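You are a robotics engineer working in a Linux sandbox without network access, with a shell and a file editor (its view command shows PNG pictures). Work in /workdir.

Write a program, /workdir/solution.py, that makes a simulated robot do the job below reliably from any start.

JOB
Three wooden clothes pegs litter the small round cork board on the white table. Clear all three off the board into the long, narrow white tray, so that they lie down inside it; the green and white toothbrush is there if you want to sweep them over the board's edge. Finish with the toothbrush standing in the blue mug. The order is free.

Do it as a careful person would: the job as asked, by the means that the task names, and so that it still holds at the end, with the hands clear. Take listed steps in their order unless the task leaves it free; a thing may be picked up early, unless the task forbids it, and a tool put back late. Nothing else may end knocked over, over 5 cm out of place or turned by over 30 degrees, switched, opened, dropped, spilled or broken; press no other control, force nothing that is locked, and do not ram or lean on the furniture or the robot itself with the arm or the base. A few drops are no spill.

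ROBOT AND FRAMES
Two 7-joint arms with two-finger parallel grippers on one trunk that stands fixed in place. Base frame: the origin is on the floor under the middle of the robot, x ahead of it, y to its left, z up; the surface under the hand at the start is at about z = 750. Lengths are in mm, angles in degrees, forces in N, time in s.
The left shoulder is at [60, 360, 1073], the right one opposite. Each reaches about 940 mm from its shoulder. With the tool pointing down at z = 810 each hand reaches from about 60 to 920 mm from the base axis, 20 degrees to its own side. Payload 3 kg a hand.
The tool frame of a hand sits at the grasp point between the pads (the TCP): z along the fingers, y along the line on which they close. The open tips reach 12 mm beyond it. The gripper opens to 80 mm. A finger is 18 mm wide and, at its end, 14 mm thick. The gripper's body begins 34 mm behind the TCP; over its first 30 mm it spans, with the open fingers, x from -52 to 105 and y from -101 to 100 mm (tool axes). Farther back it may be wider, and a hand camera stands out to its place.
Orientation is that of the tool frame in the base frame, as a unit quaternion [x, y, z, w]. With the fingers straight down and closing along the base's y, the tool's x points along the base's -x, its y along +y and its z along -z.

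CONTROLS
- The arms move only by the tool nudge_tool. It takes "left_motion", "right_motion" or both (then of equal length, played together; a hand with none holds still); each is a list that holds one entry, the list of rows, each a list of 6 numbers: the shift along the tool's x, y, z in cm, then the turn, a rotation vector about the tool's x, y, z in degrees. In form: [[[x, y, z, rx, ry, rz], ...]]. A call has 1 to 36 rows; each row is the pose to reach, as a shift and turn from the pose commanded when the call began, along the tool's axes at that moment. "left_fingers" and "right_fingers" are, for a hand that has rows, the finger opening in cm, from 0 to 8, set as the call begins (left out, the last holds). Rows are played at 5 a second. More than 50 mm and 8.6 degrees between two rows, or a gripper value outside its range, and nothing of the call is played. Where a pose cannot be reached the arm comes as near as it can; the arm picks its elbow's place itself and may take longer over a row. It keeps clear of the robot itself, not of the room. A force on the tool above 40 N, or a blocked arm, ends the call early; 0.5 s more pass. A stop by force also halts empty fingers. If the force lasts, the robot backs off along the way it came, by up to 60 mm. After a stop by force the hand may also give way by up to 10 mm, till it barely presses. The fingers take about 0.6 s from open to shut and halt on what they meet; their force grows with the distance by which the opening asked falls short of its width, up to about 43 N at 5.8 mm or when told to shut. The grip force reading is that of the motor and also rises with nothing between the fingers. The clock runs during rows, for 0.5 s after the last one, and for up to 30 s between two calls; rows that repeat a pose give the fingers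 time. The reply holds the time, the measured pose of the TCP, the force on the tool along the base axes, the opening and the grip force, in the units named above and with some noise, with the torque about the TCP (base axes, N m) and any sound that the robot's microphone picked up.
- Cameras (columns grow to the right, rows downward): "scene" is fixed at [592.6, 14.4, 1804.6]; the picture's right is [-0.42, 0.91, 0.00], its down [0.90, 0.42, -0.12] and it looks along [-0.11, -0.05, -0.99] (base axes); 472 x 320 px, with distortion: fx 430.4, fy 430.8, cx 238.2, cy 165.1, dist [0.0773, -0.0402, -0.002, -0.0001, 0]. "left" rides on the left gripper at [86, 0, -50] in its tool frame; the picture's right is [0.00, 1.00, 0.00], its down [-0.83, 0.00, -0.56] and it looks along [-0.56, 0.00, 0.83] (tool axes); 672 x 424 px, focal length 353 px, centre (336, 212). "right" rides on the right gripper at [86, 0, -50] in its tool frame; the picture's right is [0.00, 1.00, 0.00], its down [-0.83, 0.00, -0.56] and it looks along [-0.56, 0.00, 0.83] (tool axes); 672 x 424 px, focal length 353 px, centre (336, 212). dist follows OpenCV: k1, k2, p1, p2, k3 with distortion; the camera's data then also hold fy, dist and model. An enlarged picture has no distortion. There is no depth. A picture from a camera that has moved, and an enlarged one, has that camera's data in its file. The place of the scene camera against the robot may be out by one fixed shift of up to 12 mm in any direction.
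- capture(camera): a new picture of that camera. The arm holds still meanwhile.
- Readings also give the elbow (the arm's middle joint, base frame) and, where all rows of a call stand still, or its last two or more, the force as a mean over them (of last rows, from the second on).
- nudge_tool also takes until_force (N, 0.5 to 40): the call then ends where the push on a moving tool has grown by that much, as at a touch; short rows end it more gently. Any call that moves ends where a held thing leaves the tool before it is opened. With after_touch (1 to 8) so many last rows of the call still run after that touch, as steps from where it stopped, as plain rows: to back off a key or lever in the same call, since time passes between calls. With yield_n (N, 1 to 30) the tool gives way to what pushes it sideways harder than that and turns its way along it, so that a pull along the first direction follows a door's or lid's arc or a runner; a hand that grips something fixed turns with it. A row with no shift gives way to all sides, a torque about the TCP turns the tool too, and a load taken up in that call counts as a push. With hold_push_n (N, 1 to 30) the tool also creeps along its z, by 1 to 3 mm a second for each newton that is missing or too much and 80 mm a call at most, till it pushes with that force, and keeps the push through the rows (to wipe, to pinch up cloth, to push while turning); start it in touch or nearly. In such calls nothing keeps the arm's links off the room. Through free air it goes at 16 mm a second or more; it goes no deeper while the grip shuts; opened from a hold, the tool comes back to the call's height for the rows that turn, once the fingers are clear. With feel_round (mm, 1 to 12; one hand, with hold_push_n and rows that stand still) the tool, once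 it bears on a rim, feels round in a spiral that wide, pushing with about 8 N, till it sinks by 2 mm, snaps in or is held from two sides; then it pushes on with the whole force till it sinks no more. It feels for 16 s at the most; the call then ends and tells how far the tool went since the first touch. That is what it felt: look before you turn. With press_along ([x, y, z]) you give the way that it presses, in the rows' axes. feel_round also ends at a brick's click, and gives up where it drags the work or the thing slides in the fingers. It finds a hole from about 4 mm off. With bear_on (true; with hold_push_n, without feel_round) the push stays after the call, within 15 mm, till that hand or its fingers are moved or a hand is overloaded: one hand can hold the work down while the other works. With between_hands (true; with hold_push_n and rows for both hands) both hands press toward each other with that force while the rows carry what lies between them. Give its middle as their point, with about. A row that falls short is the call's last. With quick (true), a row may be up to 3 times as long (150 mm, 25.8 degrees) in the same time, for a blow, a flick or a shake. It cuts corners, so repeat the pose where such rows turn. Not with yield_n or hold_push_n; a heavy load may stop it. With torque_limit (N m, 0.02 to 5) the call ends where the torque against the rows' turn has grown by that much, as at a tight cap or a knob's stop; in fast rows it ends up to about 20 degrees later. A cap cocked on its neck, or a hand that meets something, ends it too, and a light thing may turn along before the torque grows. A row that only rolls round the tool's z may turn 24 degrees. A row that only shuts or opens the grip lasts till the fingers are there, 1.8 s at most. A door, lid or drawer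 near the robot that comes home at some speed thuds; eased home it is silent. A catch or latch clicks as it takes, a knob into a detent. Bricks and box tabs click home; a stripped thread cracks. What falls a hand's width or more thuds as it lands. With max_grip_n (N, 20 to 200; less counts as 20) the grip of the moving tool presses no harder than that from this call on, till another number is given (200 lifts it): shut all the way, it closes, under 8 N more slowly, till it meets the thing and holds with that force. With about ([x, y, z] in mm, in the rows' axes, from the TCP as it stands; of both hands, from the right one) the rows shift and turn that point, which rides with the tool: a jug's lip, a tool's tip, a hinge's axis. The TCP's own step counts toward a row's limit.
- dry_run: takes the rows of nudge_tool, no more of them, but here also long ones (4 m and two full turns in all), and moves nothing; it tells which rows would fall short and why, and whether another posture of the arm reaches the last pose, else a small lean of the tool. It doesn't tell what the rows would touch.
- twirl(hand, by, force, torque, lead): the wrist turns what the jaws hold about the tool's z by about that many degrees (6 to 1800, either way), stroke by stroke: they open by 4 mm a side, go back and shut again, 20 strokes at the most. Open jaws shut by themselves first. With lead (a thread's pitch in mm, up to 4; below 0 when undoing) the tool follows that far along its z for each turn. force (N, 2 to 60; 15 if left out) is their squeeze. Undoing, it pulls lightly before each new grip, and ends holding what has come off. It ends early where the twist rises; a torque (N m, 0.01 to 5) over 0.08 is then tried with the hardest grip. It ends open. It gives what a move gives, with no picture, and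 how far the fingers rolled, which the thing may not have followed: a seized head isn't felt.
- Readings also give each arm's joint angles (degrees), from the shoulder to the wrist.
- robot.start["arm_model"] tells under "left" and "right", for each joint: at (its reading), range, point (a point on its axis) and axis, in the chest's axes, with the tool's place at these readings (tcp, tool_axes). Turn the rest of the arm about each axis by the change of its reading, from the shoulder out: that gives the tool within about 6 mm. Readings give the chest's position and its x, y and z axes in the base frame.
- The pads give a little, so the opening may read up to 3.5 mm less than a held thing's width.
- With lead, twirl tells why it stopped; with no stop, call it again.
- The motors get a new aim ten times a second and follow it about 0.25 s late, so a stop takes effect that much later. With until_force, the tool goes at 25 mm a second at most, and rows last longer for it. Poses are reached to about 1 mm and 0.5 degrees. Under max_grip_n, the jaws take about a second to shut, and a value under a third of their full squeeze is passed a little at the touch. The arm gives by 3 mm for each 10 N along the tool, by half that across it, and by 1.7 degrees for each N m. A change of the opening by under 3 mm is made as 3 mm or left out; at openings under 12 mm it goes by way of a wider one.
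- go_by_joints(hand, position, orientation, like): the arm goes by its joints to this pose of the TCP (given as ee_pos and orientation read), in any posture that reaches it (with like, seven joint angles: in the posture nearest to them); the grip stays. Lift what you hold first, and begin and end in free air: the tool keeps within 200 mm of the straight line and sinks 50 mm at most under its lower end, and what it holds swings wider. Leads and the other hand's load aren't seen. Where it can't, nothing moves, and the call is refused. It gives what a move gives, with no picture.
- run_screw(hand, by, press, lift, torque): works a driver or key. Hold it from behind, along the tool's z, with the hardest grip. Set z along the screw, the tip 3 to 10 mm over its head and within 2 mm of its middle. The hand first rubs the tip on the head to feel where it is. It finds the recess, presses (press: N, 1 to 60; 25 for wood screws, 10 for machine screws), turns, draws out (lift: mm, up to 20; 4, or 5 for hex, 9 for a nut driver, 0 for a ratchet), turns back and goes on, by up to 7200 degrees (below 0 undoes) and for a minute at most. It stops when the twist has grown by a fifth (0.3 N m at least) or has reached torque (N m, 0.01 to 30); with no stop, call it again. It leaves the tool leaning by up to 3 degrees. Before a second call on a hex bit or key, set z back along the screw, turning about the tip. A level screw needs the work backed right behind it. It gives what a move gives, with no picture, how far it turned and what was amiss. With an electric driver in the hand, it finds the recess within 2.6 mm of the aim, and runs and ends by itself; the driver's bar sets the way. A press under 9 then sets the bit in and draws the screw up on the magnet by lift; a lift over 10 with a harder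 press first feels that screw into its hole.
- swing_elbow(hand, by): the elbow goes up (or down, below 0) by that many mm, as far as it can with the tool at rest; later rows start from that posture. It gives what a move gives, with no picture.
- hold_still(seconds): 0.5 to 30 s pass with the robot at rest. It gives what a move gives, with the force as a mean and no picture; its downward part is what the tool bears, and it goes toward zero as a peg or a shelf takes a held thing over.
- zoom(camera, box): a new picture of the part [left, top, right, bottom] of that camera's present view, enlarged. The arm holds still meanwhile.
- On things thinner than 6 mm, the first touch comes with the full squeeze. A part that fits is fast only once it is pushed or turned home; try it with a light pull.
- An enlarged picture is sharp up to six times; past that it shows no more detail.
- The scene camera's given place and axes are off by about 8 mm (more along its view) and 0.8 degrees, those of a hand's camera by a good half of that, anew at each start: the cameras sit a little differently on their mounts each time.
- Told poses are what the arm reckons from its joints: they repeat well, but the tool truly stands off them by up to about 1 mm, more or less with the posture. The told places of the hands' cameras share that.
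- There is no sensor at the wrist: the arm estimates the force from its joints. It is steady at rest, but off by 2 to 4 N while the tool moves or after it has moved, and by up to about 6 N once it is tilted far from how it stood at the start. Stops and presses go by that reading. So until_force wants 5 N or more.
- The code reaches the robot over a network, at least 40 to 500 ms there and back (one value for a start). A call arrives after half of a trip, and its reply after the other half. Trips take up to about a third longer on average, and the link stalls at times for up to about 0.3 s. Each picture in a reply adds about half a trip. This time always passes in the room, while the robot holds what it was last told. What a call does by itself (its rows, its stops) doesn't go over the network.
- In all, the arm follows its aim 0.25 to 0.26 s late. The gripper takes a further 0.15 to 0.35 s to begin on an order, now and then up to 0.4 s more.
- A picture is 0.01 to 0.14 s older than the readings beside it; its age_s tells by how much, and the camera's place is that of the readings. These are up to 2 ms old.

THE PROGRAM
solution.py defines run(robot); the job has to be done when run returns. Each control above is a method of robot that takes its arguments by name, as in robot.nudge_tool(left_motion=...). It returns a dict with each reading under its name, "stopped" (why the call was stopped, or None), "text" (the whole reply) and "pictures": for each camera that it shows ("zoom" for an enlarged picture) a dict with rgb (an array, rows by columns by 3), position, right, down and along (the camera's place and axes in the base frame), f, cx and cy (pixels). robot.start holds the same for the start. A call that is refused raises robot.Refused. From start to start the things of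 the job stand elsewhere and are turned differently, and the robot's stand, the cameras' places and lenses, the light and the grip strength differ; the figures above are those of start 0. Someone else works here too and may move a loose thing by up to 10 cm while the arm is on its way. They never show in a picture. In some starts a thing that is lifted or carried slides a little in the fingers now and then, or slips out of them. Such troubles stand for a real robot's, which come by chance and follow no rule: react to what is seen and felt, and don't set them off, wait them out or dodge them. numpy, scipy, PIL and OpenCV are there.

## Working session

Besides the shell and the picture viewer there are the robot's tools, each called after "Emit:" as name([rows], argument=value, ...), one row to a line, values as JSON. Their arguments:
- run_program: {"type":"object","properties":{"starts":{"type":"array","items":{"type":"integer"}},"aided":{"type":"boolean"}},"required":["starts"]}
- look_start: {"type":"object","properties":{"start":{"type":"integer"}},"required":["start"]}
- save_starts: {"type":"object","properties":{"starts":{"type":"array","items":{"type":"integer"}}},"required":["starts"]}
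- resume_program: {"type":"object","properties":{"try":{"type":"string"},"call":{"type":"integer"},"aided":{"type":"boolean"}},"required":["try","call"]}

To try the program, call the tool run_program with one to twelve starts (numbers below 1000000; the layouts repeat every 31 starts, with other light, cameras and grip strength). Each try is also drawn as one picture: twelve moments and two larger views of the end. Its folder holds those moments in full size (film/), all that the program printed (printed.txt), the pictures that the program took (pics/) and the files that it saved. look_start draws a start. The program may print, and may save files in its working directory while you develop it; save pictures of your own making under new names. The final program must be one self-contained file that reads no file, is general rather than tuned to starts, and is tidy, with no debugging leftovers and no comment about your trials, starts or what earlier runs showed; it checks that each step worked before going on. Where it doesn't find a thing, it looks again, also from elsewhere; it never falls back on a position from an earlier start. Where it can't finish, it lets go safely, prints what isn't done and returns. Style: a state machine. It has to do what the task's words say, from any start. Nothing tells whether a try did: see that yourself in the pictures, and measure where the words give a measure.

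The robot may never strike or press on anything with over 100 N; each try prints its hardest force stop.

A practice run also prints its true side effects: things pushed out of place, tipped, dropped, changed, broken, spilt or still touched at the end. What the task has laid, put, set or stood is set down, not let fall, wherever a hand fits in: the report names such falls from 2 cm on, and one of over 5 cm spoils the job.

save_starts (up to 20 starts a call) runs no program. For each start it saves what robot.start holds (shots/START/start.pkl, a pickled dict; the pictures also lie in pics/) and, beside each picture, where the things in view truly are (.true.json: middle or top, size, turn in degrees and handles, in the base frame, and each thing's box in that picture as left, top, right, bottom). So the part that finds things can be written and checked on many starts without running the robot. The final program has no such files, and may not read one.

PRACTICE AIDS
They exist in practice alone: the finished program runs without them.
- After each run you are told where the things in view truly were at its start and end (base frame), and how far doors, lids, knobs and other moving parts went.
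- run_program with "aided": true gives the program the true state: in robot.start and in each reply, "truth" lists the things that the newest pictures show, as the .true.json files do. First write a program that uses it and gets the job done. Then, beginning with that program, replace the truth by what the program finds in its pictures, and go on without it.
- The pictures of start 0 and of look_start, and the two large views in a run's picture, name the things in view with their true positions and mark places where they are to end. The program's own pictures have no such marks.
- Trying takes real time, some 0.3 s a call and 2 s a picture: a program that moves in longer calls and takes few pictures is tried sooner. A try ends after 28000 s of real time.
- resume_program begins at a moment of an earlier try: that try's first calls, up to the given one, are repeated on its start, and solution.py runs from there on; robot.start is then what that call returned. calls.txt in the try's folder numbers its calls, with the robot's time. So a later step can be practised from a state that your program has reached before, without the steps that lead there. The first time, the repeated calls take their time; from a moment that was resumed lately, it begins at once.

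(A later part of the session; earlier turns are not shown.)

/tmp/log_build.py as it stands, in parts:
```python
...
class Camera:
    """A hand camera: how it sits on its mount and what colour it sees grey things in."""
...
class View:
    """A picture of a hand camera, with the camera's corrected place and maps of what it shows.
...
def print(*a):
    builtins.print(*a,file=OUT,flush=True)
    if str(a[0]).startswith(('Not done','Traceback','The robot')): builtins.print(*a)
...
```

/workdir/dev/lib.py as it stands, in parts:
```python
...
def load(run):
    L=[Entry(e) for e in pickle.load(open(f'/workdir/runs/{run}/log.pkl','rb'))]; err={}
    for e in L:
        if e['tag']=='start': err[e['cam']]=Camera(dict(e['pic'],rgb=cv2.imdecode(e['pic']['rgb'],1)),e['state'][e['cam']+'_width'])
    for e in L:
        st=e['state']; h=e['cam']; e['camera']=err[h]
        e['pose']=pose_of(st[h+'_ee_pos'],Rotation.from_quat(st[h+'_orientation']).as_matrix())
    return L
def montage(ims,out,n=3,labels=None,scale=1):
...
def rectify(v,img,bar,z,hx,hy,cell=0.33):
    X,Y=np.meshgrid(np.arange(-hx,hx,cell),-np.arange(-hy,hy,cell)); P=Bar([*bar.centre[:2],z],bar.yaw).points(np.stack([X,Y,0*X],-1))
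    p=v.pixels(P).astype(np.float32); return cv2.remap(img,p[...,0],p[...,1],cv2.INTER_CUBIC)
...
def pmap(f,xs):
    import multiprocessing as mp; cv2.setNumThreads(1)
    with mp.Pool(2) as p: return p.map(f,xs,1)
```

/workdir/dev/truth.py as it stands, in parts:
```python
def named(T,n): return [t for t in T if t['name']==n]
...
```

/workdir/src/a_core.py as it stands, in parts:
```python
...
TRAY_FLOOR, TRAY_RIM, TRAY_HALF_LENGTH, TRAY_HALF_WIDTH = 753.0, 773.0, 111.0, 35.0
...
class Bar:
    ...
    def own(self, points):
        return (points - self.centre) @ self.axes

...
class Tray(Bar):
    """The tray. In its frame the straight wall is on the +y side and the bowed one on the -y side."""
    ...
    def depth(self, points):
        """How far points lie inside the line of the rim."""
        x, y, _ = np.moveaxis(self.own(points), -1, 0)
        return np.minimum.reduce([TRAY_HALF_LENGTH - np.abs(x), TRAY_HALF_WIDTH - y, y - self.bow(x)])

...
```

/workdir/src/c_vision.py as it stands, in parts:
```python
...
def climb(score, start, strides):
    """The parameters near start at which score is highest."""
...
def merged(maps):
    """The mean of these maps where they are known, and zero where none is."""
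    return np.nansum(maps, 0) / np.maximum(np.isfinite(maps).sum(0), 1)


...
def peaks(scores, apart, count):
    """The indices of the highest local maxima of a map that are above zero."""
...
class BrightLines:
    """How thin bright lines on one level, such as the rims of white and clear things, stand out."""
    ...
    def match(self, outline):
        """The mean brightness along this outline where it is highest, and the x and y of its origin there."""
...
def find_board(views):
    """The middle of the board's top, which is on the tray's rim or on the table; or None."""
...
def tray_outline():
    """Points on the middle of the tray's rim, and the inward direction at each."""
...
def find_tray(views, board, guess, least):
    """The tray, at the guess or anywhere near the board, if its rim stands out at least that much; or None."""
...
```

View /workdir/runs/023_start84/film.png

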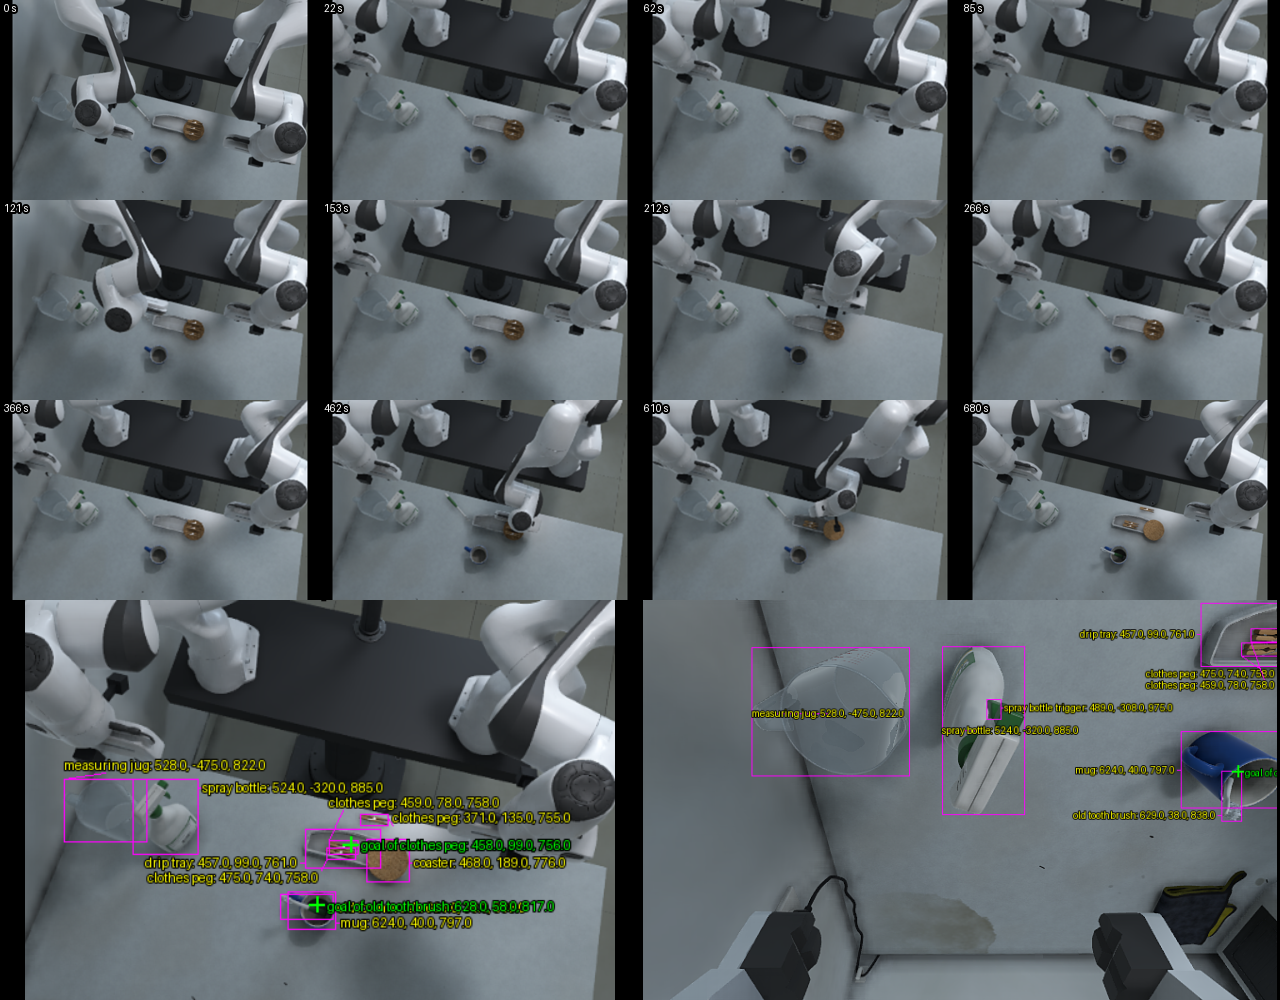

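```bash
cd /workdir/runs/023_start84 && ls . pics | head -150 && cut -c1-260 calls.txt | head -150
```

```text
.:
calls.txt
film
film.png
pics
printed.txt
solution.py

pics:
000_left.json
000_left.png
000_right.json
000_right.png
000_scene.json
000_scene.png
005_left.json
005_left.png
008_left.json
008_left.png
012_left.json
012_left.png
017_right.json
017_right.png
020_right.json
020_right.png
024_right.json
024_right.png
029_left.json
029_left.png
032_left.json
032_left.png
036_left.json
036_left.png
039_left.json
039_left.png
043_left.json
043_left.png
048_right.json
048_right.png
051_right.json
051_right.png
055_right.json
055_right.png
060_left.json
060_left.png
064_left.json
064_left.png
068_left.json
068_left.png
072_right.json
072_right.png
076_right.json
076_right.png
080_right.json
080_right.png
085_left.json
085_left.png
089_left.json
089_left.png
093_left.json
093_left.png
096_left.json
096_left.png
100_left.json
100_left.png
105_right.json
105_right.png
108_right.json
108_right.png
112_right.json
112_right.png
117_left.json
117_left.png
120_left.json
120_left.png
124_left.json
124_left.png
127_left.json
127_left.png
131_left.json
131_left.png
135_right.json
135_right.png
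138_right.json
138_right.png
142_right.json
142_right.png
147_left.json
147_left.png
150_left.json
150_left.png
154_left.json
154_left.png
157_left.json
157_left.png
160_left.json
160_left.png
165_right.json
165_right.png
168_right.json
168_right.png
172_right.json
172_right.png
176_left.json
176_left.png
180_left.json
180_left.png
183_left.json
183_left.png
186_left.json
186_left.png
190_left.json
190_left.png
194_right.json
194_right.png
197_right.json
197_right.png
201_right.json
201_right.png
205_left.json
205_left.png
209_left.json
209_left.png
212_left.json
212_left.png
215_left.json
215_left.png
218_left.json
218_left.png
223_right.json
223_right.png
226_right.json
226_right.png
229_right.json
229_right.png
234_left.json
234_left.png
237_left.json
237_left.png
240_left.json
240_left.png
244_left.json
244_left.png
247_left.json
247_left.png
251_right.json
251_right.png
254_right.json
254_right.png
258_right.json
1 2.3 s nudge_tool
2 4.2 s nudge_tool
3 5.4 s hold_still
4 5.6 s capture
5 7.3 s nudge_tool
6 8.5 s hold_still
7 8.7 s capture
8 10.9 s nudge_tool
9 12.1 s hold_still
10 12.2 s capture
11 13.6 s nudge_tool
12 15.1 s nudge_tool
13 16.3 s hold_still
14 16.5 s capture
15 18.3 s nudge_tool
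16 19.5 s hold_still
17 19.7 s capture
18 22.1 s nudge_tool
19 23.2 s hold_still
20 23.4 s capture
21 26.6 s nudge_tool
22 28.8 s nudge_tool
23 30.0 s hold_still
24 30.1 s capture
25 31.6 s nudge_tool
26 32.7 s hold_still
27 32.9 s capture
28 35.5 s nudge_tool
29 36.8 s hold_still
30 37.0 s capture
31 39.0 s nudge_tool
32 40.1 s hold_still
33 40.3 s capture
34 42.7 s nudge_tool
35 43.9 s hold_still
36 44.1 s capture
37 47.2 s nudge_tool
38 48.9 s nudge_tool
39 50.1 s hold_still
40 50.3 s capture
41 52.2 s nudge_tool
42 53.4 s hold_still
43 53.6 s capture
44 56.0 s nudge_tool
45 57.2 s hold_still
46 57.4 s capture
47 61.8 s nudge_tool
48 64.0 s nudge_tool
49 65.2 s hold_still
50 65.4 s capture
51 67.2 s nudge_tool
52 68.3 s hold_still
53 68.5 s capture
54 71.7 s nudge_tool
55 72.8 s hold_still
56 73.0 s capture
57 75.0 s nudge_tool
58 76.5 s nudge_tool
59 77.7 s hold_still
60 77.8 s capture
61 79.6 s nudge_tool
62 81.0 s hold_still
63 81.1 s capture
64 83.5 s nudge_tool
65 84.7 s hold_still
66 84.8 s capture
67 89.7 s nudge_tool
68 92.6 s nudge_tool
69 93.8 s hold_still
70 94.0 s capture
71 96.1 s nudge_tool
72 97.2 s hold_still
73 97.4 s capture
74 100.0 s nudge_tool
75 101.2 s hold_still
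76 101.3 s capture
77 103.3 s nudge_tool
78 104.5 s hold_still
79 104.7 s capture
80 107.1 s nudge_tool
81 108.2 s hold_still
82 108.4 s capture
83 110.8 s nudge_tool
84 112.5 s nudge_tool
85 113.7 s hold_still
86 113.8 s capture
87 115.9 s nudge_tool
88 117.1 s hold_still
89 117.2 s capture
90 119.6 s nudge_tool
91 120.8 s hold_still
92 121.0 s capture
93 125.4 s nudge_tool
94 128.3 s nudge_tool
95 129.5 s hold_still
96 129.7 s capture
97 131.1 s nudge_tool
98 132.2 s hold_still
99 132.4 s capture
100 135.0 s nudge_tool
101 136.2 s hold_still
102 136.3 s capture
103 138.1 s nudge_tool
104 139.3 s hold_still
105 139.4 s capture
106 142.6 s nudge_tool
107 143.8 s hold_still
108 144.0 s capture
109 145.2 s nudge_tool
110 146.7 s nudge_tool
111 147.8 s hold_still
112 148.0 s capture
113 149.9 s nudge_tool
114 151.1 s hold_still
115 151.3 s capture
116 153.5 s nudge_tool
117 154.7 s hold_still
118 154.8 s capture
119 159.0 s nudge_tool
120 162.0 s nudge_tool
121 163.1 s hold_still
122 163.3 s capture
123 165.5 s nudge_tool
124 166.6 s hold_still
125 166.8 s capture
126 169.4 s nudge_tool
127 170.6 s hold_still
128 170.7 s capture
129 172.7 s nudge_tool
130 173.9 s hold_still
131 174.1 s capture
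132 176.4 s nudge_tool
133 177.6 s hold_still
134 177.8 s capture
135 180.9 s nudge_tool
136 183.4 s nudge_tool
137 184.6 s hold_still
138 184.8 s capture
139 186.8 s nudge_tool
140 187.9 s hold_still
141 188.1 s capture
142 190.8 s nudge_tool
143 191.9 s hold_still
144 192.1 s capture
145 196.7 s nudge_tool
146 199.6 s nudge_tool
147 200.8 s hold_still
148 200.9 s capture
149 203.1 s nudge_tool
150 204.3 s hold_still
```

View /workdir/runs/023_start84/pics/029_left.png

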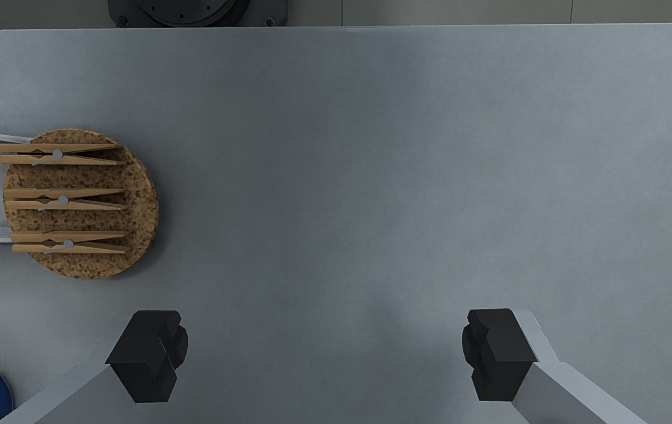

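```bash
cd /workdir/dev && cat lib.py && ls && cat ../runs/023_start84/pics/029_left.json && ls ../runs/023_start84/pics | grep png | tail -80 | tr '\n' ' '
```

```text
import os; os.environ['OMP_NUM_THREADS']='1'; os.environ['OPENBLAS_NUM_THREADS']='1'
import glob,pickle,sys,time,json
sys.path.insert(0,'/workdir/dev')
for _f in sorted(glob.glob('/workdir/src/*.py')): exec(compile(open(_f).read(),_f,'exec'),globals())
exec(open('/workdir/dev/truth.py').read(),globals())
np.set_printoptions(suppress=True,linewidth=200,precision=1)
class Entry(dict):
    def __missing__(e,k):
        assert k=='view'
        pic=dict(e['pic']); pic['rgb']=cv2.imdecode(pic['rgb'],1)
        v=e['view']=View(pic,e['camera'],e['state'][e['cam']+'_width']); v.rgb=pic['rgb'].astype(np.float32); return v
def load(run):
    L=[Entry(e) for e in pickle.load(open(f'/workdir/runs/{run}/log.pkl','rb'))]; err={}
    for e in L:
        if e['tag']=='start': err[e['cam']]=Camera(dict(e['pic'],rgb=cv2.imdecode(e['pic']['rgb'],1)),e['state'][e['cam']+'_width'])
    for e in L:
        st=e['state']; h=e['cam']; e['camera']=err[h]
        e['pose']=pose_of(st[h+'_ee_pos'],Rotation.from_quat(st[h+'_orientation']).as_matrix())
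    return L
def montage(ims,out,n=3,labels=None,scale=1):
    o=[]; H=max(i.shape[0] for i in ims); W=max(i.shape[1] for i in ims)
    for k,im in enumerate(ims):
        im=np.clip(im,0,255).astype(np.uint8)
        if im.ndim==2: im=np.dstack([im]*3)
        c=np.zeros((H,W,3),np.uint8); c[:im.shape[0],:im.shape[1]]=im
        if scale!=1: c=cv2.resize(c,None,fx=scale,fy=scale,interpolation=cv2.INTER_AREA)
        if labels: cv2.putText(c,str(labels[k]),(4,16),0,0.5,(255,255,0),1)
        o.append(c)
    while len(o)%n: o.append(o[0]*0)
    cv2.imwrite('/workdir/view/'+out,np.vstack([np.hstack(o[i:i+n]) for i in range(0,len(o),n)])[...,::-1])
RUNS=sorted(os.path.basename(os.path.dirname(p)) for p in glob.glob('/workdir/runs/*/log.pkl') if p.split('/')[-2][:3]>='006')
def rectify(v,img,bar,z,hx,hy,cell=0.33):
    X,Y=np.meshgrid(np.arange(-hx,hx,cell),-np.arange(-hy,hy,cell)); P=Bar([*bar.centre[:2],z],bar.yaw).points(np.stack([X,Y,0*X],-1))
    p=v.pixels(P).astype(np.float32); return cv2.remap(img,p[...,0],p[...,1],cv2.INTER_CUBIC)
def troom(e,L=None):
    r=Room([]); T=list(e['truth'])
    if L:
        for q in L[:[id(x) for x in L].index(id(e))][::-1]:
            T+=[t for t in q['truth'] if not named(T,t['name'])]
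    t_fill(r,T); r.T=T; return r
def groups(L):
    """consecutive pictures with the same purpose"""
    G=[[e for e in L if e['tag'] in('start','SURVEY')]]; R=[e for e in L if e['tag'] not in('start','SURVEY')]; i=0
    while i<len(R):
        e=R[i]
        if e['tag'] in('LOOK_AT_PEGS','PICK_BRUSH','LOOK_FOR_BRUSH') and e['state'][e['cam']+'_width']>70 and i+1<len(R) and R[i+1]['tag']==e['tag'] and R[i+1]['n']-e['n']<=3 and R[i+1]['state'][e['cam']+'_width']>70: G.append(R[i:i+2]); i+=2
        else: G.append([e]); i+=1
    return G
def V(g): return [e['view'] for e in g]
def pmap(f,xs):
    import multiprocessing as mp; cv2.setNumThreads(1)
    with mp.Pool(2) as p: return p.map(f,xs,1)
ba.py
base.py
build.sh
c66.py
cal.pkl
d2.py
dr.py
dragtest.py
drops.py
e.py
edge.py
ex1.py
ex2.py
ex3.py
f2.py
f3.py
fake.py
fcal.py
fcal2.py
grasptest.py
hard.pkl
hard.py
hard2.py
hard3.py
hard4.py
hard5.py
hard6.py
hard7.py
held1.py
held2.py
held3.py
held4.py
held5.py
held6.py
heldset.py
hov.py
hov2.py
ik0.py
inject.py
jug.py
lib.py
logger.py
m32.py
m36.py
m61.py
mm.py
mont.py
mv.pkl
mv.py
mv2.py
mv3.py
mv4.py
old
pad.py
pad2.py
r110.py
r20.py
r31.py
r35.py
r93.py
rect.py
rel.py
show.py
showlog.py
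sp.py
startcal.pkl
stub.py
t1.py
t2.py
t_band.py
t_bm.py
t_br.py
t_edge.py
t_elb.py
t_held.py
t_hov.py
t_jug.py
t_over.py
t_peg.py
t_peg2.py
t_rest.py
t_rest2.py
t_rim.py
t_sur.py
t_tray.py
t_tray2.py
tab.py
tr.sh
truth.py
v1.py
v10.py
v11.py
v12.py
v2.py
v3.py
v4.py
v5.py
v6.py
v7.py
v8.py
v9.py
{"position": [429.8, 354.1, 1003.8], "right": [-0.0013, 1.0, -0.0051], "down": [0.9878, 0.0021, 0.1554], "along": [0.1554, -0.0049, -0.9878], "f": 353.4, "cx": 336.0, "cy": 212.0, "age_s": 0.051}190_left.png 194_right.png 197_right.png 201_right.png 205_left.png 209_left.png 212_left.png 215_left.png 218_left.png 223_right.png 226_right.png 229_right.png 234_left.png 237_left.png 240_left.png 244_left.png 247_left.png 251_right.png 254_right.png 258_right.png 262_left.png 265_left.png 269_left.png 272_left.png 275_left.png 279_right.png 282_right.png 286_right.png 290_left.png 293_left.png 296_left.png 300_left.png 303_left.png 307_right.png 310_right.png 314_right.png 318_left.png 321_left.png 324_left.png 328_left.png 331_left.png 335_right.png 338_right.png 341_right.png 346_left.png 349_left.png 352_left.png 355_left.png 358_left.png 363_right.png 366_right.png 370_left.png 373_left.png 377_left.png 390_left.png 394_left.png 397_left.png 411_left.png 414_left.png 417_left.png 431_left.png 434_left.png 437_left.png 440_left.png 443_left.png 447_left.png 450_left.png 453_left.png 456_left.png 459_left.png 462_left.png 467_left.png 470_left.png 473_left.png 476_left.png 486_left.png 489_left.png 493_left.png 499_left.png 502_left.png 
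```

```bash
cd /workdir/dev && cat > raw.py <<'EOF'
from lib import *
def rawpic(p):
    j=json.load(open(p[:-4]+'.json')); j['rgb']=cv2.imread(p)[...,::-1].copy(); return j
def rawviews(run,width=79.9):
    d=f'/workdir/runs/{run}/pics/'; cams={s:Camera(rawpic(d+f'000_{s}.png'),width) for s in('left','right')}
    class D(dict):
        def __missing__(self,k):
            n,s=k if isinstance(k,tuple) else (k,'left' if os.path.exists(d+f'{k:03d}_left.png') else 'right')
            pic=rawpic(d+f'{n:03d}_{s}.png'); v=View(pic,cams[s],width); v.rgb=pic['rgb'].astype(np.float32); self[k]=v; return v
    return D(),cams
EOF
cat > s84.py <<'EOF'
from raw import *
W,cams=rawviews('023_start84'); print({k:c.error for k,c in cams.items()})
def trayscores(views,board,guess=None):
    points, inward = tray_outline()
    lines = points + np.array([0, 3.5, -3.5])[:, None, None] * inward
    def score(parameters):
        at, ridges = Tray(*parameters).points(lines), []
        for view in views:
            rim, inside, outside = view.at('white', at)
            ridges.append(np.clip(rim - inside, -0.15, 0.15) + np.clip(rim - outside, -0.15, 0.15))
        return merged(ridges).mean() / 0.3
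    bright = BrightLines(views, [*board[:2], TRAY_RIM], 290, 290)
    options = np.array([(*bright.match(Tray(0, 0, yaw).points(points)), yaw) for yaw in np.arange(0, 360, 2.0)])
    starts = [options[i] for i, in peaks(options[:, 0], 9, 8)]
    for s in starts+[np.array([0,457,100,y]) for y in (-90,90)]:
        f=climb(score,s[1:],[2,2,1.5]); print('  ',round(s[0],2),s[1:],f,round(score(f),3))
vs=[W[0,'left'],W[0,'right']]+[W[n] for n in (5,8,12,17,20,24)]
b=find_board(vs); print(b); trayscores(vs,b); t=find_tray(vs,b,None,0.2); print(t and (t.centre,t.yaw))
for ns in ((29,32),(36,39,43,48,51,55),(60,64,68,72,76,80),(370,373)):
    vs=[W[n] for n in ns]; b=find_board(vs); print(ns,b)
    if b is not None: trayscores(vs,b); t=find_tray(vs,b,None,0.2); print(t and (t.centre,t.yaw))
montage([W[0,'left'].rgb,W[0,'right'].rgb]+[W[n].rgb for n in (5,8,12,17,20,24,32)],'s84.png',3,scale=0.75)
EOF
python s84.py
```

```text
{'left': array([ 3.5,  4.2,  0.2, -0.1, -0.1,  0.2]), 'right': array([ 0.5,  0.2,  4.7,  0.1,  0.1, -0.2])}
[464.3 188.3 779. ]
   1.08 [381.8 366.8  90. ] [382.2 368.3  90.1] 0.242
   0.98 [312.8 366.8 270. ] [312.1 369.3 270. ] 0.246
   0.72 [317.3 236.3   0. ] [317.5 236.3   0.3] 0.13
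   0.67 [305.3 305.3 180. ] [306.2 306.  179.9] 0.144
   0.52 [332.3 234.8 358. ] [325.2 236.4 359.9] 0.129
   0.48 [501.8 174.8 118. ] [501.7 175.8 118.4] 0.027
   0.46 [393.8  24.8 284. ] [394.8  26.4 284.7] 0.12
   0.46 [326.3 228.8 164. ] [326.1 228.8 164.4] 0.056
   0 [457 100 -90] [451.  100.8 -88.8] 0.298
   0 [457 100  90] [455.8 100.6  92.6] 0.1
(array([312.1, 369.3,   0. ]), 270.0439237472964)
(29, 32) [466.2 189.3 779. ]
   0.99 [323.7 261.3 270. ] [323.7 261.3 270.3] 0.198
   0.91 [392.7 288.3  90. ] [392.2 287.7  90. ] 0.151
   0.59 [407.7 217.8 184. ] [408.1 217.9 184.1] 0.081
   0.59 [406.2 199.8 198. ] [405.6 199.4 197.5] 0.068
   0.58 [407.7 190.8  18. ] [406.5 190.7  19. ] 0.073
   0.57 [407.7 204.3   6. ] [408.4 202.6   7. ] 0.086
   0.51 [377.7 244.8 164. ] [379.8 245.2 163.9] 0.072
   0.51 [389.7 232.8 346. ] [391.8 231.4 346.7] 0.062
   0 [457 100 -90] [452.9 103.2 -88.8] 0.331
   0 [457 100  90] [455.6 103.8  90.3] 0.175
None
(36, 39, 43, 48, 51, 55) [464.3 188.9 779. ]
   0.95 [314.3 224.9 270. ] [314.6 225.2 270.4] 0.154
   0.84 [383.3 358.4  90. ] [384.1 358.8  89.8] 0.155
   0.67 [305.3  95.9 358. ] [306.   96.1 358.5] 0.14
   0.65 [305.3 362.9   0. ] [306.2 361.5  -0.1] 0.124
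   0.59 [305.3 103.4 182. ] [306.3 103.7 181.8] 0.119
   0.45 [309.8  34.4 164. ] [310.2  34.1 163.8] 0.041
   0.45 [354.8   4.4 140. ] [355.    5.  139.9] 0.054
   0.42 [321.8  14.9  64. ] [322.5  17.2  64. ] 0.03
   0 [457 100 -90] [456.2 101.4 -90.2] 0.15
   0 [457 100  90] [456.8  99.8  93.6] 0.123
None
(60, 64, 68, 72, 76, 80) [465.5 187.8 779. ]
   0.91 [381.5 366.3  90. ] [382.1 366.1  90. ] 0.242
   0.88 [320.   60.3 270. ] [318.9  59.1 270.1] 0.122
   0.62 [312.5 235.8   0. ] [311.5 236.2   0.2] 0.133
   0.59 [311.  304.8 180. ] [311.  305.9 180. ] 0.139
   0.51 [446.   13.8  76. ] [445.4  13.2  75.4] 0.099
   0.48 [330.5 231.3 166. ] [330.6 229.7 165.3] 0.069
   0.47 [332.  234.3 358. ] [330.6 236.5 360.1] 0.123
   0.43 [452.  237.3 138. ] [451.5 237.5 140.2] 0.028
   0 [457 100 -90] [455.9 100.4 -91.4] 0.185
   0 [457 100  90] [455.9 100.8  93.8] 0.11
(array([382.1, 366.1,   0. ]), 89.97221185913986)
(370, 373) [466.1 188.8 779. ]
   1.07 [323.6 317.8 270. ] [322.7 318.7 270.2] 0.149
   0.93 [386.6 157.3  90. ] [386.2 158.6  90.2] 0.307
   0.56 [407.6 191.8  18. ] [408.8 191.5  18. ] 0.069
   0.54 [469.1 280.3 180. ] [468.2 280.4 180. ] 0.067
   0.53 [404.6 200.8 196. ] [405.1 202.  196.9] 0.069
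   0.51 [469.1 280.3   0. ] [468.3 280.3   0.8] 0.066
   0.49 [457.1 280.3 356. ] [458.1 280.3 355.5] 0.043
   0.46 [419.6 224.8 338. ] [420.  226.4 338.1] 0.047
   0 [457 100 -90] [452.7 102.5 -88.8] 0.339
   0 [457 100  90] [453.3  97.4  96.9] 0.21
(array([386.2, 158.6,   0. ]), 90.22561499806757)
```

View /workdir/view/s84.png

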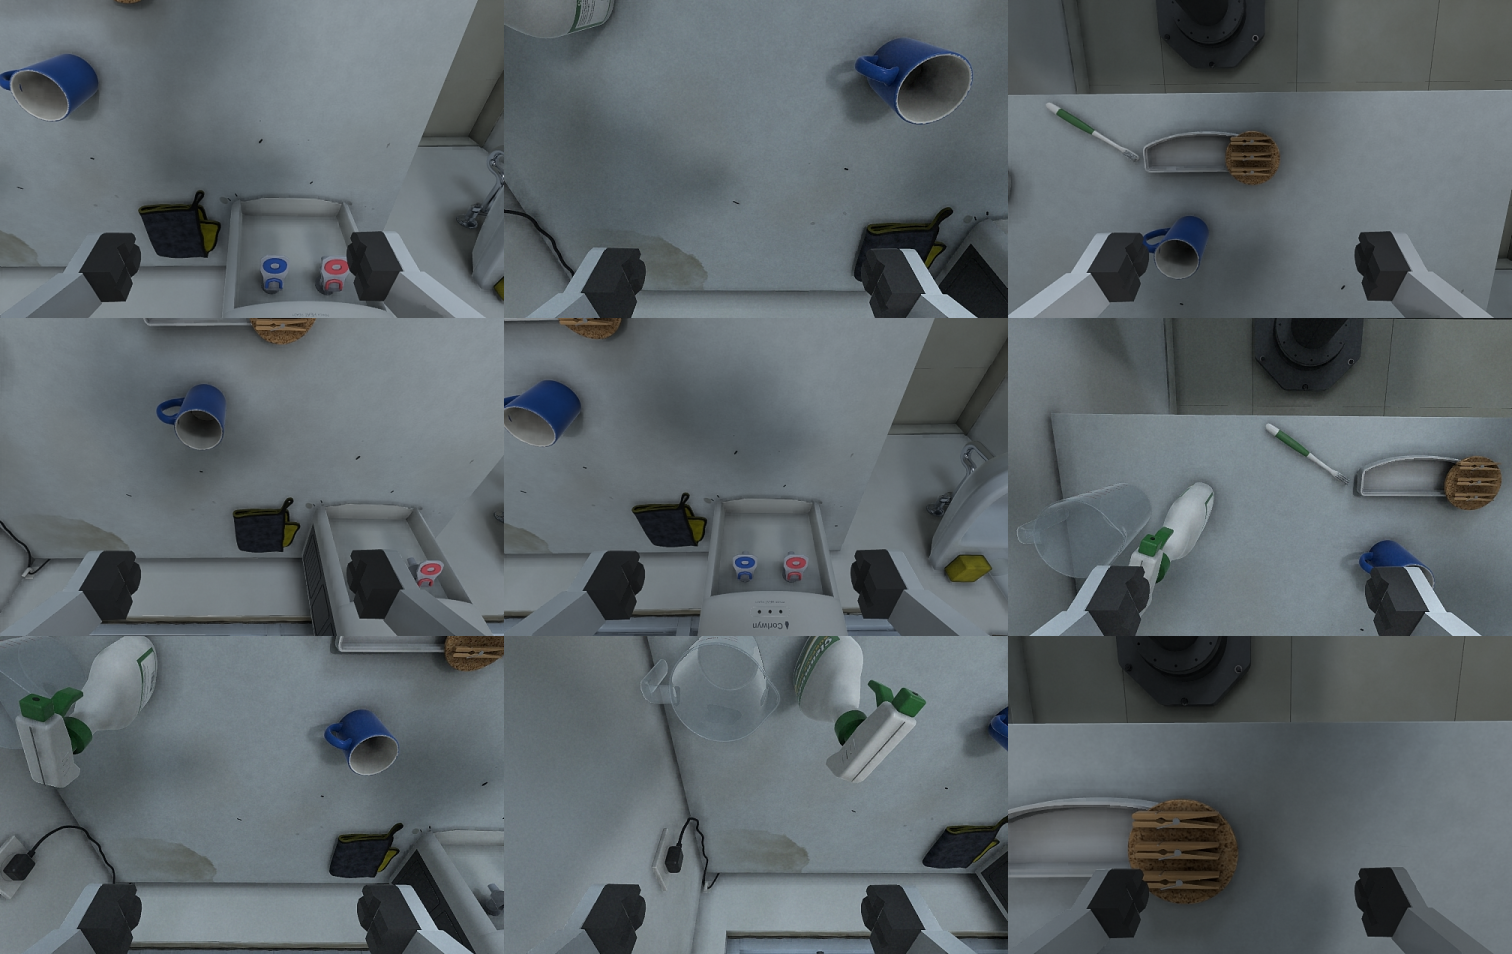

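```bash
cd /workdir/dev && cat > s84b.py <<'EOF'
from raw import *
W,cams=rawviews('023_start84')
T=Tray(457,100,-90); pts,_=tray_outline(); ims=[]
for n in (5,17,32,370,373,394,397,411):
    v=W[n]; im=rectify(v,v.rgb,T,TRAY_RIM,140,55,0.4)*1.6
    im2=im.copy()
    for x,y,_ in pts: cv2.circle(im2,(int((x+140)/0.4),int((55-y)/0.4)),1,(255,0,0),-1)
    ims.append(im2)
montage(ims,'s84b.png',2)
EOF
python s84b.py; cat truth.py | head -60; cat t_tray2.py
```

```text
def named(T,n): return [t for t in T if t['name']==n]
def t_mug(T):
    m=named(T,'mug')[0]; c=np.array(m['centre'],float); d=(np.array(m['handles'][0])-c)*[1,1,0]; y=bearing(d)
    return Mug((c-19*heading(y))*[1,1,0],float(y))
def t_brush(T):
    t=named(T,'old toothbrush')[0]; return Bar([*t['centre'][:2],BRUSH_AXIS],t['yaw'])
def t_fill(room,T):
    if named(T,'drip tray'):
        t=named(T,'drip tray')[0]; room.tray=Tray(*t['centre'][:2],t['yaw']); room.tray=Tray(*room.tray.points([0,-.35,0])[:2],t['yaw'])
    if named(T,'coaster'): room.board=np.r_[named(T,'coaster')[0]['centre'][:2],BOARD_TOP]
    if named(T,'clothes peg'): room.pegs=[Bar(t['centre'],t['yaw']) for t in named(T,'clothes peg')]
    if named(T,'mug'): room.mug=t_mug(T)
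    if named(T,'old toothbrush'): room.brush=t_brush(T)
def t_fixed(room,T):
    b=named(T,'spray bottle')[0]['centre']; room.bystanders+=SPR(b[0],b[1],-20)
    room.bystanders+=JUG(b[0]+4,b[1]-140); room.true=[Solid(b[0],b[1],-20,20,0,29,0,900),Solid(b[0]+4,b[1]-140,0,0,0,51,0,900)]
    p=named(T,'blue cold water paddle'); p=p[0]['centre'] if p else [850,348]
    room.bystanders.append(Solid(p[0]+140,p[1]+49,0,146,141,10,0,1145)); room.bystanders.append(Solid(p[0]-15,p[1]+50,0,20,65,18,890,1040))
    room.bystanders.append(Solid(600,p[1]-981-500,0,2000,500,0,0,3000)); room.table_front=p[0]-551
DBG=[]
DBG2=[]

if os.environ.get('OLD'):
    SPR=lambda *f:[Solid(*f,30,4,33,0,1028)]
    JUG=lambda x,y:[Solid(x,y,0,0,0,74.5,0,903)]
else:
    SPR=lambda *f:[Solid(*f, 21, 0, 33, 0, 945), Solid(*f, 40, 0, 24, 935, 1028)]
    JUG=lambda x,y:[Solid(x, y, 0, 0, 0, JUG_RADIUS + 3.5, 0, JUG_RIM), Solid(x, y, 0, 0, 0, JUG_RADIUS + 16, JUG_RIM - 25, JUG_RIM + 9)]
from lib import *
import lib
src=open('/workdir/src/c_vision.py').read(); i=src.index('def find_tray'); j=src.index('def mug_shape')
exec(src[i:j].replace("    return Tray(*best)","    return [(p,score(p)) for p in [climb(score, s, [2, 2, 1.5]) for s in starts]]\n    return Tray(*best)"))
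def f(run):
    L=load(run); out=run; G=[g for g in groups(L) if g[0]['tag'] in('start','LOOK_AT_PEGS') and len(g)>1]; prev=None
    for g in G[:2]+G[5:9]:
        b=find_board(V(g))
        if b is None: out+=' | nb'; continue
        R=sorted(find_tray(V(g),b,prev),key=lambda r:-r[1]); prev=Tray(*R[0][0])
        ph=[s for p,s in R if np.linalg.norm(p[:2]-R[0][0][:2])>8 or abs(wrap(p[2]-R[0][0][2]))>8]
        out+=f' | {R[0][1]:.2f} ({max(ph,default=0):.2f})'
        for e in g: e.pop('view')
    return out
print('\n'.join(pmap(f,[r for r in RUNS if r[:3]>='010'])))
```

View /workdir/view/s84b.png

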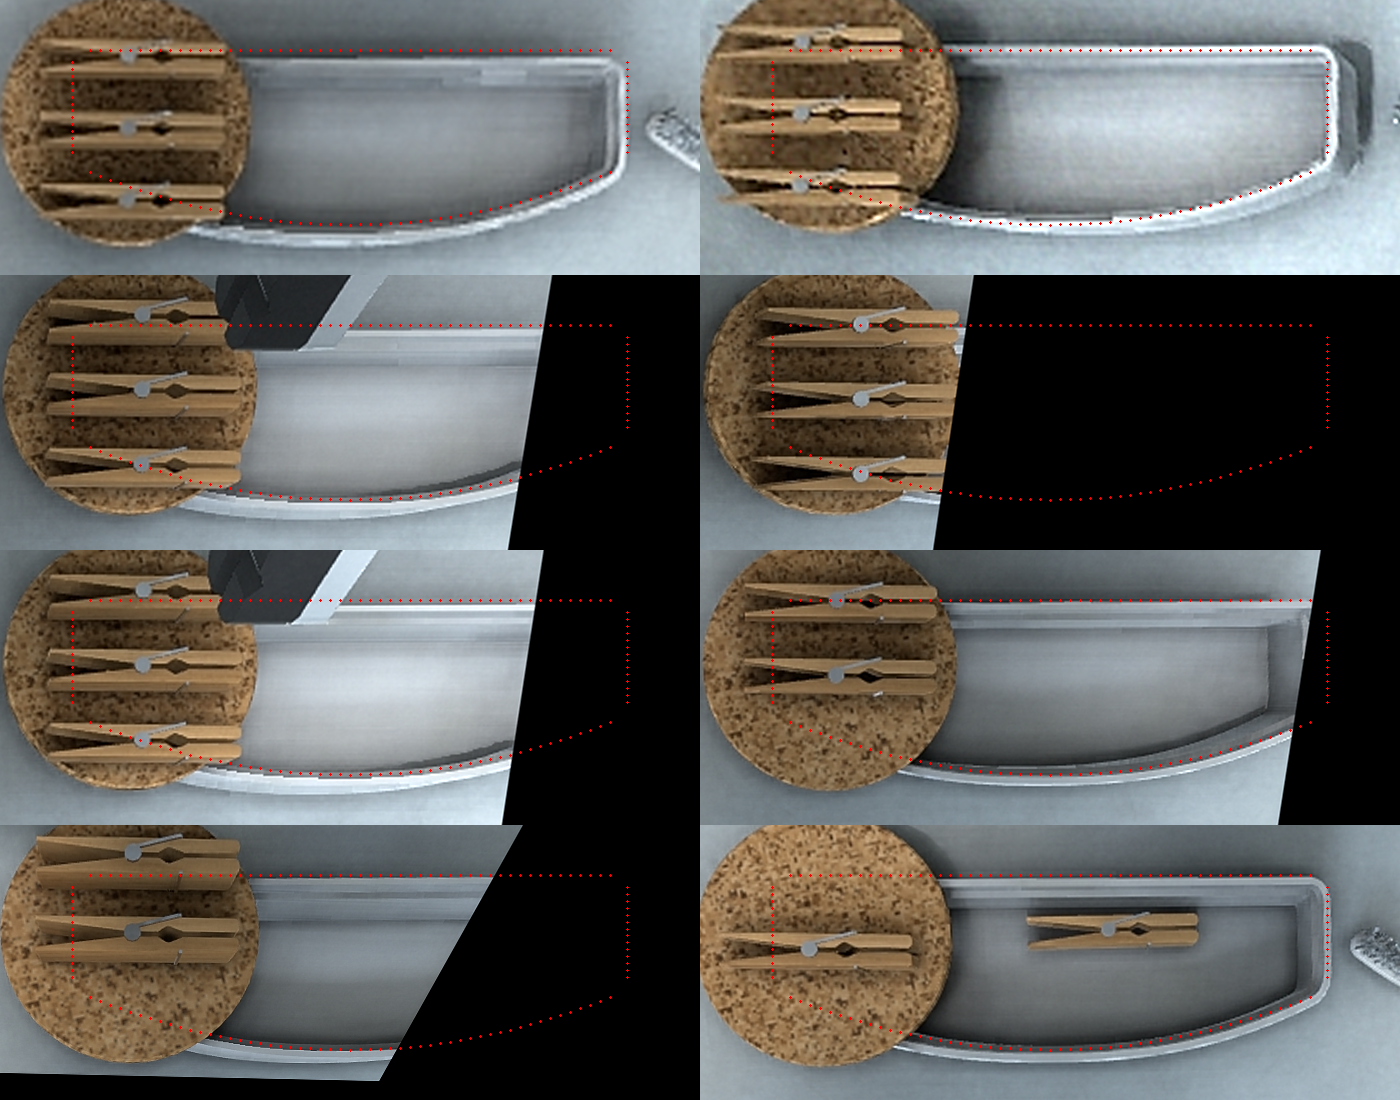

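```bash
cd /workdir/dev && cat logger.py && ls ../runs | sed 's/_.*//' | uniq -c | tr '\n' ' ' && cat > trayset.py <<'EOF'
from raw import *
def sets(run):
    """(label, views) of surveys and looks at the pegs"""
    if os.path.exists(f'/workdir/runs/{run}/log.pkl'):
        L=load(run); cur=[]; out=[]
        sv=[e for e in L if e['tag']=='start']
        for e in L:
            if e['tag']=='start': continue
            if e['tag']!='SURVEY': break
            sv.append(e)
        out.append(('S',sv[:8]))
        P=[e for e in L if e['tag']=='LOOK_AT_PEGS']
        pairs=[(a,b) for a,b in zip(P,P[1:]) if b['n']-a['n']<=3]
        out+=[('P%d'%a['n'],[a,b]) for a,b in (pairs[:1]+pairs[-1:])]
        for lab,g in out:
            yield lab,V(g),g[-1].get('truth')
            for e in g: e.pop('view',None)
    else:
        W,_=rawviews(run); ns=sorted(int(os.path.basename(p)[:3]) for p in glob.glob(f'/workdir/runs/{run}/pics/*.png'))[3:]
        yield 'S',[W[0,'left'],W[0,'right']]+[W[n] for n in ns[:6]],None
        yield 'P',[W[n] for n in ns[6:8]],None
        if run=='023_start84':
            for g in ((36,39,43,48,51,55),(60,64,68,72,76,80)): yield 'S',[W[n] for n in g],None
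            for g in ((370,373),(390,394),(411,414)): yield 'P',[W[n] for n in g],None
ALL=[r for r in RUNS if r[:3]>='010']+sorted(os.path.basename(p) for p in glob.glob('/workdir/runs/023_*'))
if __name__=='__main__': print(len(ALL))
EOF
python trayset.py; grep -n "BrightLines\|\.match(" ../src/*.py
```

```text
import pickle, sys, time, traceback
LOG=[]; TRUTH={}
import builtins
OUT=open('trace.txt','w')
def print(*a):
    builtins.print(*a,file=OUT,flush=True)
    if str(a[0]).startswith(('Not done','Traceback','The robot')): builtins.print(*a)
class Logged:
    def __init__(s,r):
        s.r=r; s.start=r.start; s.Refused=r.Refused; s.last=r.start; s.n=0; s.keep(r.start,'start')
    def keep(s,rep,tag):
        T=rep.get('truth') or []
        for n in set(t['name'] for t in T): TRUTH[n]=[t for t in T if t['name']==n]
        for cam,p in rep['pictures'].items():
            if cam=='scene': continue
            q=dict(p); q['rgb']=cv2.imencode('.png',p['rgb'])[1]
            LOG.append(dict(tag=tag,cam=cam,pic=q,n=s.n,state={k:v for k,v in s.last.items() if k not in('pictures','truth','text')},truth=T))
    def __getattr__(s,name):
        def f(**k):
            rep=getattr(s.r,name)(**k); s.n+=1
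            if 'left_ee_pos' in rep:
                s.last=rep; h='left' if any(x.startswith('left') for x in k) else 'right'
                st=rep['stopped']
                if st and 'as much as was asked' not in st: print('  !! call',s.n,STATE[0],st[:150],rep[h+'_ee_pos'],rep[h+'_contact_force'],rep[h+'_width'])
                snd=[l for l in rep['text'].split('\n') if 'sound' in l or 'heard' in l or 'thud' in l]
                if snd: print('  !! call',s.n,snd)
            if rep.get('pictures'): s.keep(rep,STATE[0])
            return rep
        return f
STATE=['']
FIRST={}
def TNOTE(job,st):
    o=''
    if st.name in('LOOK_AT_PEGS','LOOK_AT_BRUSH','CHECK_MUG'):
        for n in('coaster','drip tray','mug','spray bottle'):
            if n in TRUTH:
                c=np.array(TRUTH[n][0]['centre']); d=np.linalg.norm(c-FIRST.get(n,c)); FIRST[n]=c
                if d>3: o+=f' <{n} moved {d:.0f} z{c[2]:.0f}>'
    if st.name in('LOOK_AT_BRUSH','CHECK_MUG') and 'old toothbrush' in TRUTH:
        t=TRUTH['old toothbrush'][0]; o+=f" <true {np.round(job.brush.own(np.array([t['centre'],t['handles'][0]]))+[[0,0,0],[38,0,0]]).astype(int).tolist()}>"
    return o
def NOTE(job,st):
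    r=job.room; I=lambda x: np.round(x).astype(int).tolist()
    if st.name=='SURVEY': return f'by {[I(s[:2]) for s in r.bystanders]} front {r.table_front} mug {r.mug and I([*r.mug.centre[:2],r.mug.handle_yaw])} tray {r.tray and I([*r.tray.centre[:2],r.tray.yaw])} brush {job.brush and I([*job.brush.centre,job.brush.yaw,job.brush.rise])}'
    if st.name=='LOOK_AT_PEGS': return f'tray {I([*r.tray.centre[:2],r.tray.yaw])} '+' '.join(f'{p.side}{I([*r.tray.own(p.centre),wrap(p.yaw-r.tray.yaw),p.rise])}' for p in r.pegs)+(f' {job.plan.hold.kind} fall {job.plan.fall:.0f}' if isinstance(job.plan,PegPlan) and not job.pegs_done else '')
    if st.name in('LOOK_AT_BRUSH','CHECK_MUG','LAY_BRUSH'): return f'brush {I([*job.brush.centre,job.brush.yaw,job.brush.rise])} done {job.brush_done}'
    if st.name=='CHOOSE_GRASP' and job.planner: return f'{job.planner.__name__} {(I(job.plan.grasp),I(job.brush.own(job.plan.grasp[:3])),round(job.plan.opening),I((job.plan.drawn-job.plan.grasp)[:2])) if hasattr(job.plan,"drawn") else ""}'
    if st.name in('LOOK_AT_MUG','CARRY_BRUSH'): return f'mug {I([*r.mug.centre[:2],r.mug.handle_yaw])} held {I([*job.held.centre,job.held.rise])}'
    return ''
def run(robot):
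    r=Logged(robot); job=Job(r)
    for st in State:
        def wrapf(st,fn):
            def g():
                STATE[0]=st.name; t=time.process_time(); n=r.n; t0=r.last['time']; out=fn(); a=job.arm
                if st.name!='CHOOSE_TASK': print(f'{n:3d} {t0:5.0f}s {st.name} -> {out and out.name} {a and a.side} {a and np.round(a.pose).astype(int).tolist()} w{a and a.width} cpu {time.process_time()-t:.1f}',NOTE(job,st)+TNOTE(job,st))
                return out
            return g
        setattr(job,st.name.lower(),wrapf(st,getattr(job,st.name.lower())))
    try: job.run()
    except Exception: print(traceback.format_exc())
    pickle.dump(LOG,open('log.pkl','wb'))
      1 003       3 004       2 005       2 006      12 007       1 008       1 009       8 010      12 011       8 012       8 013      12 014       2 015       1 016       1 017       2 018      12 019       2 020      12 021      12 022      12 023 104
../src/c_vision.py:54:class BrightLines:
../src/c_vision.py:168:    bright = BrightLines(views, [*board[:2], TRAY_RIM], 290, 290)
../src/c_vision.py:169:    options = np.array([(*bright.match(Tray(0, 0, yaw).points(points)), yaw) for yaw in np.arange(0, 360, 2.0)])
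../src/c_vision.py:512:    bright, angles = BrightLines(views, [600, 0, JUG_RIM], 350, 720), np.arange(-180, 180, 2.0)
../src/c_vision.py:514:    brightness, x, y = max(bright.match(heading(angles + yaw) * radii[:, None]) for yaw in range(0, 360, 15))
```

```bash
cd /workdir/dev && cat > t_tray3.py <<'EOF'
from trayset import *
points, inward = tray_outline()
lines = points + np.array([0, 3.5, -3.5])[:, None, None] * inward
def match2(self,*parts):
    cells=[np.rint(o[:, :2] / self.CELL).astype(int) for o in parts]; reach=max(np.abs(c).max() for c in cells); S=[]
    for c in cells:
        stencil = np.zeros((2 * reach + 1,) * 2, np.float32)
        np.add.at(stencil, tuple(c.T + reach), 1 / len(c)); S.append(cv2.matchTemplate(self.lines, stencil, cv2.TM_CCORR))
    scores=np.min(S,0)
    row, column = np.unravel_index(scores.argmax(), scores.shape)
    return scores.max(), *self.points[row + reach, column + reach, :2]
def f(run):
    out=[]
    for lab,views,T in sets(run):
        b=find_board(views)
        if b is None: continue
        def ridge(parameters):
            at, ridges = Tray(*parameters).points(lines), []
            for view in views:
                rim, inside, outside = view.at('white', at)
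                ridges.append(np.clip(rim - inside, -0.15, 0.15) + np.clip(rim - outside, -0.15, 0.15))
            return merged(ridges)/0.3
        bright = BrightLines(views, [*b[:2], TRAY_RIM], 290, 290); C=[]
        for k in (0,1):
            options = np.array([(*(bright.match(Tray(0, 0, yaw).points(points)) if k==0 else match2(bright,*np.split(Tray(0, 0, yaw).points(points),[53]))), yaw) for yaw in np.arange(0, 360, 2.0)])
            for rank,(i,) in enumerate(peaks(options[:, 0], 9, 8)):
                p=climb(lambda p:ridge(p).mean(),options[i,1:],[2,2,1.5]); r=ridge(p)
                C.append((k,rank,options[i,0],*p,r.mean(),r[:53].mean(),r[53:106].mean(),r[106:].mean(),*Tray(*p).own(b)[:2],Tray(*p).depth(b)))
        out.append((run,lab,b,np.array(C),named(T,'drip tray') if T else None))
    return out
R=sum(pmap(f,ALL),[]); pickle.dump(R,open('tray3.pkl','wb')); print(len(R))
EOF
time python t_tray3.py
```

```text
289
real	2m51.351s
user	5m27.558s
sys	0m8.858s
```

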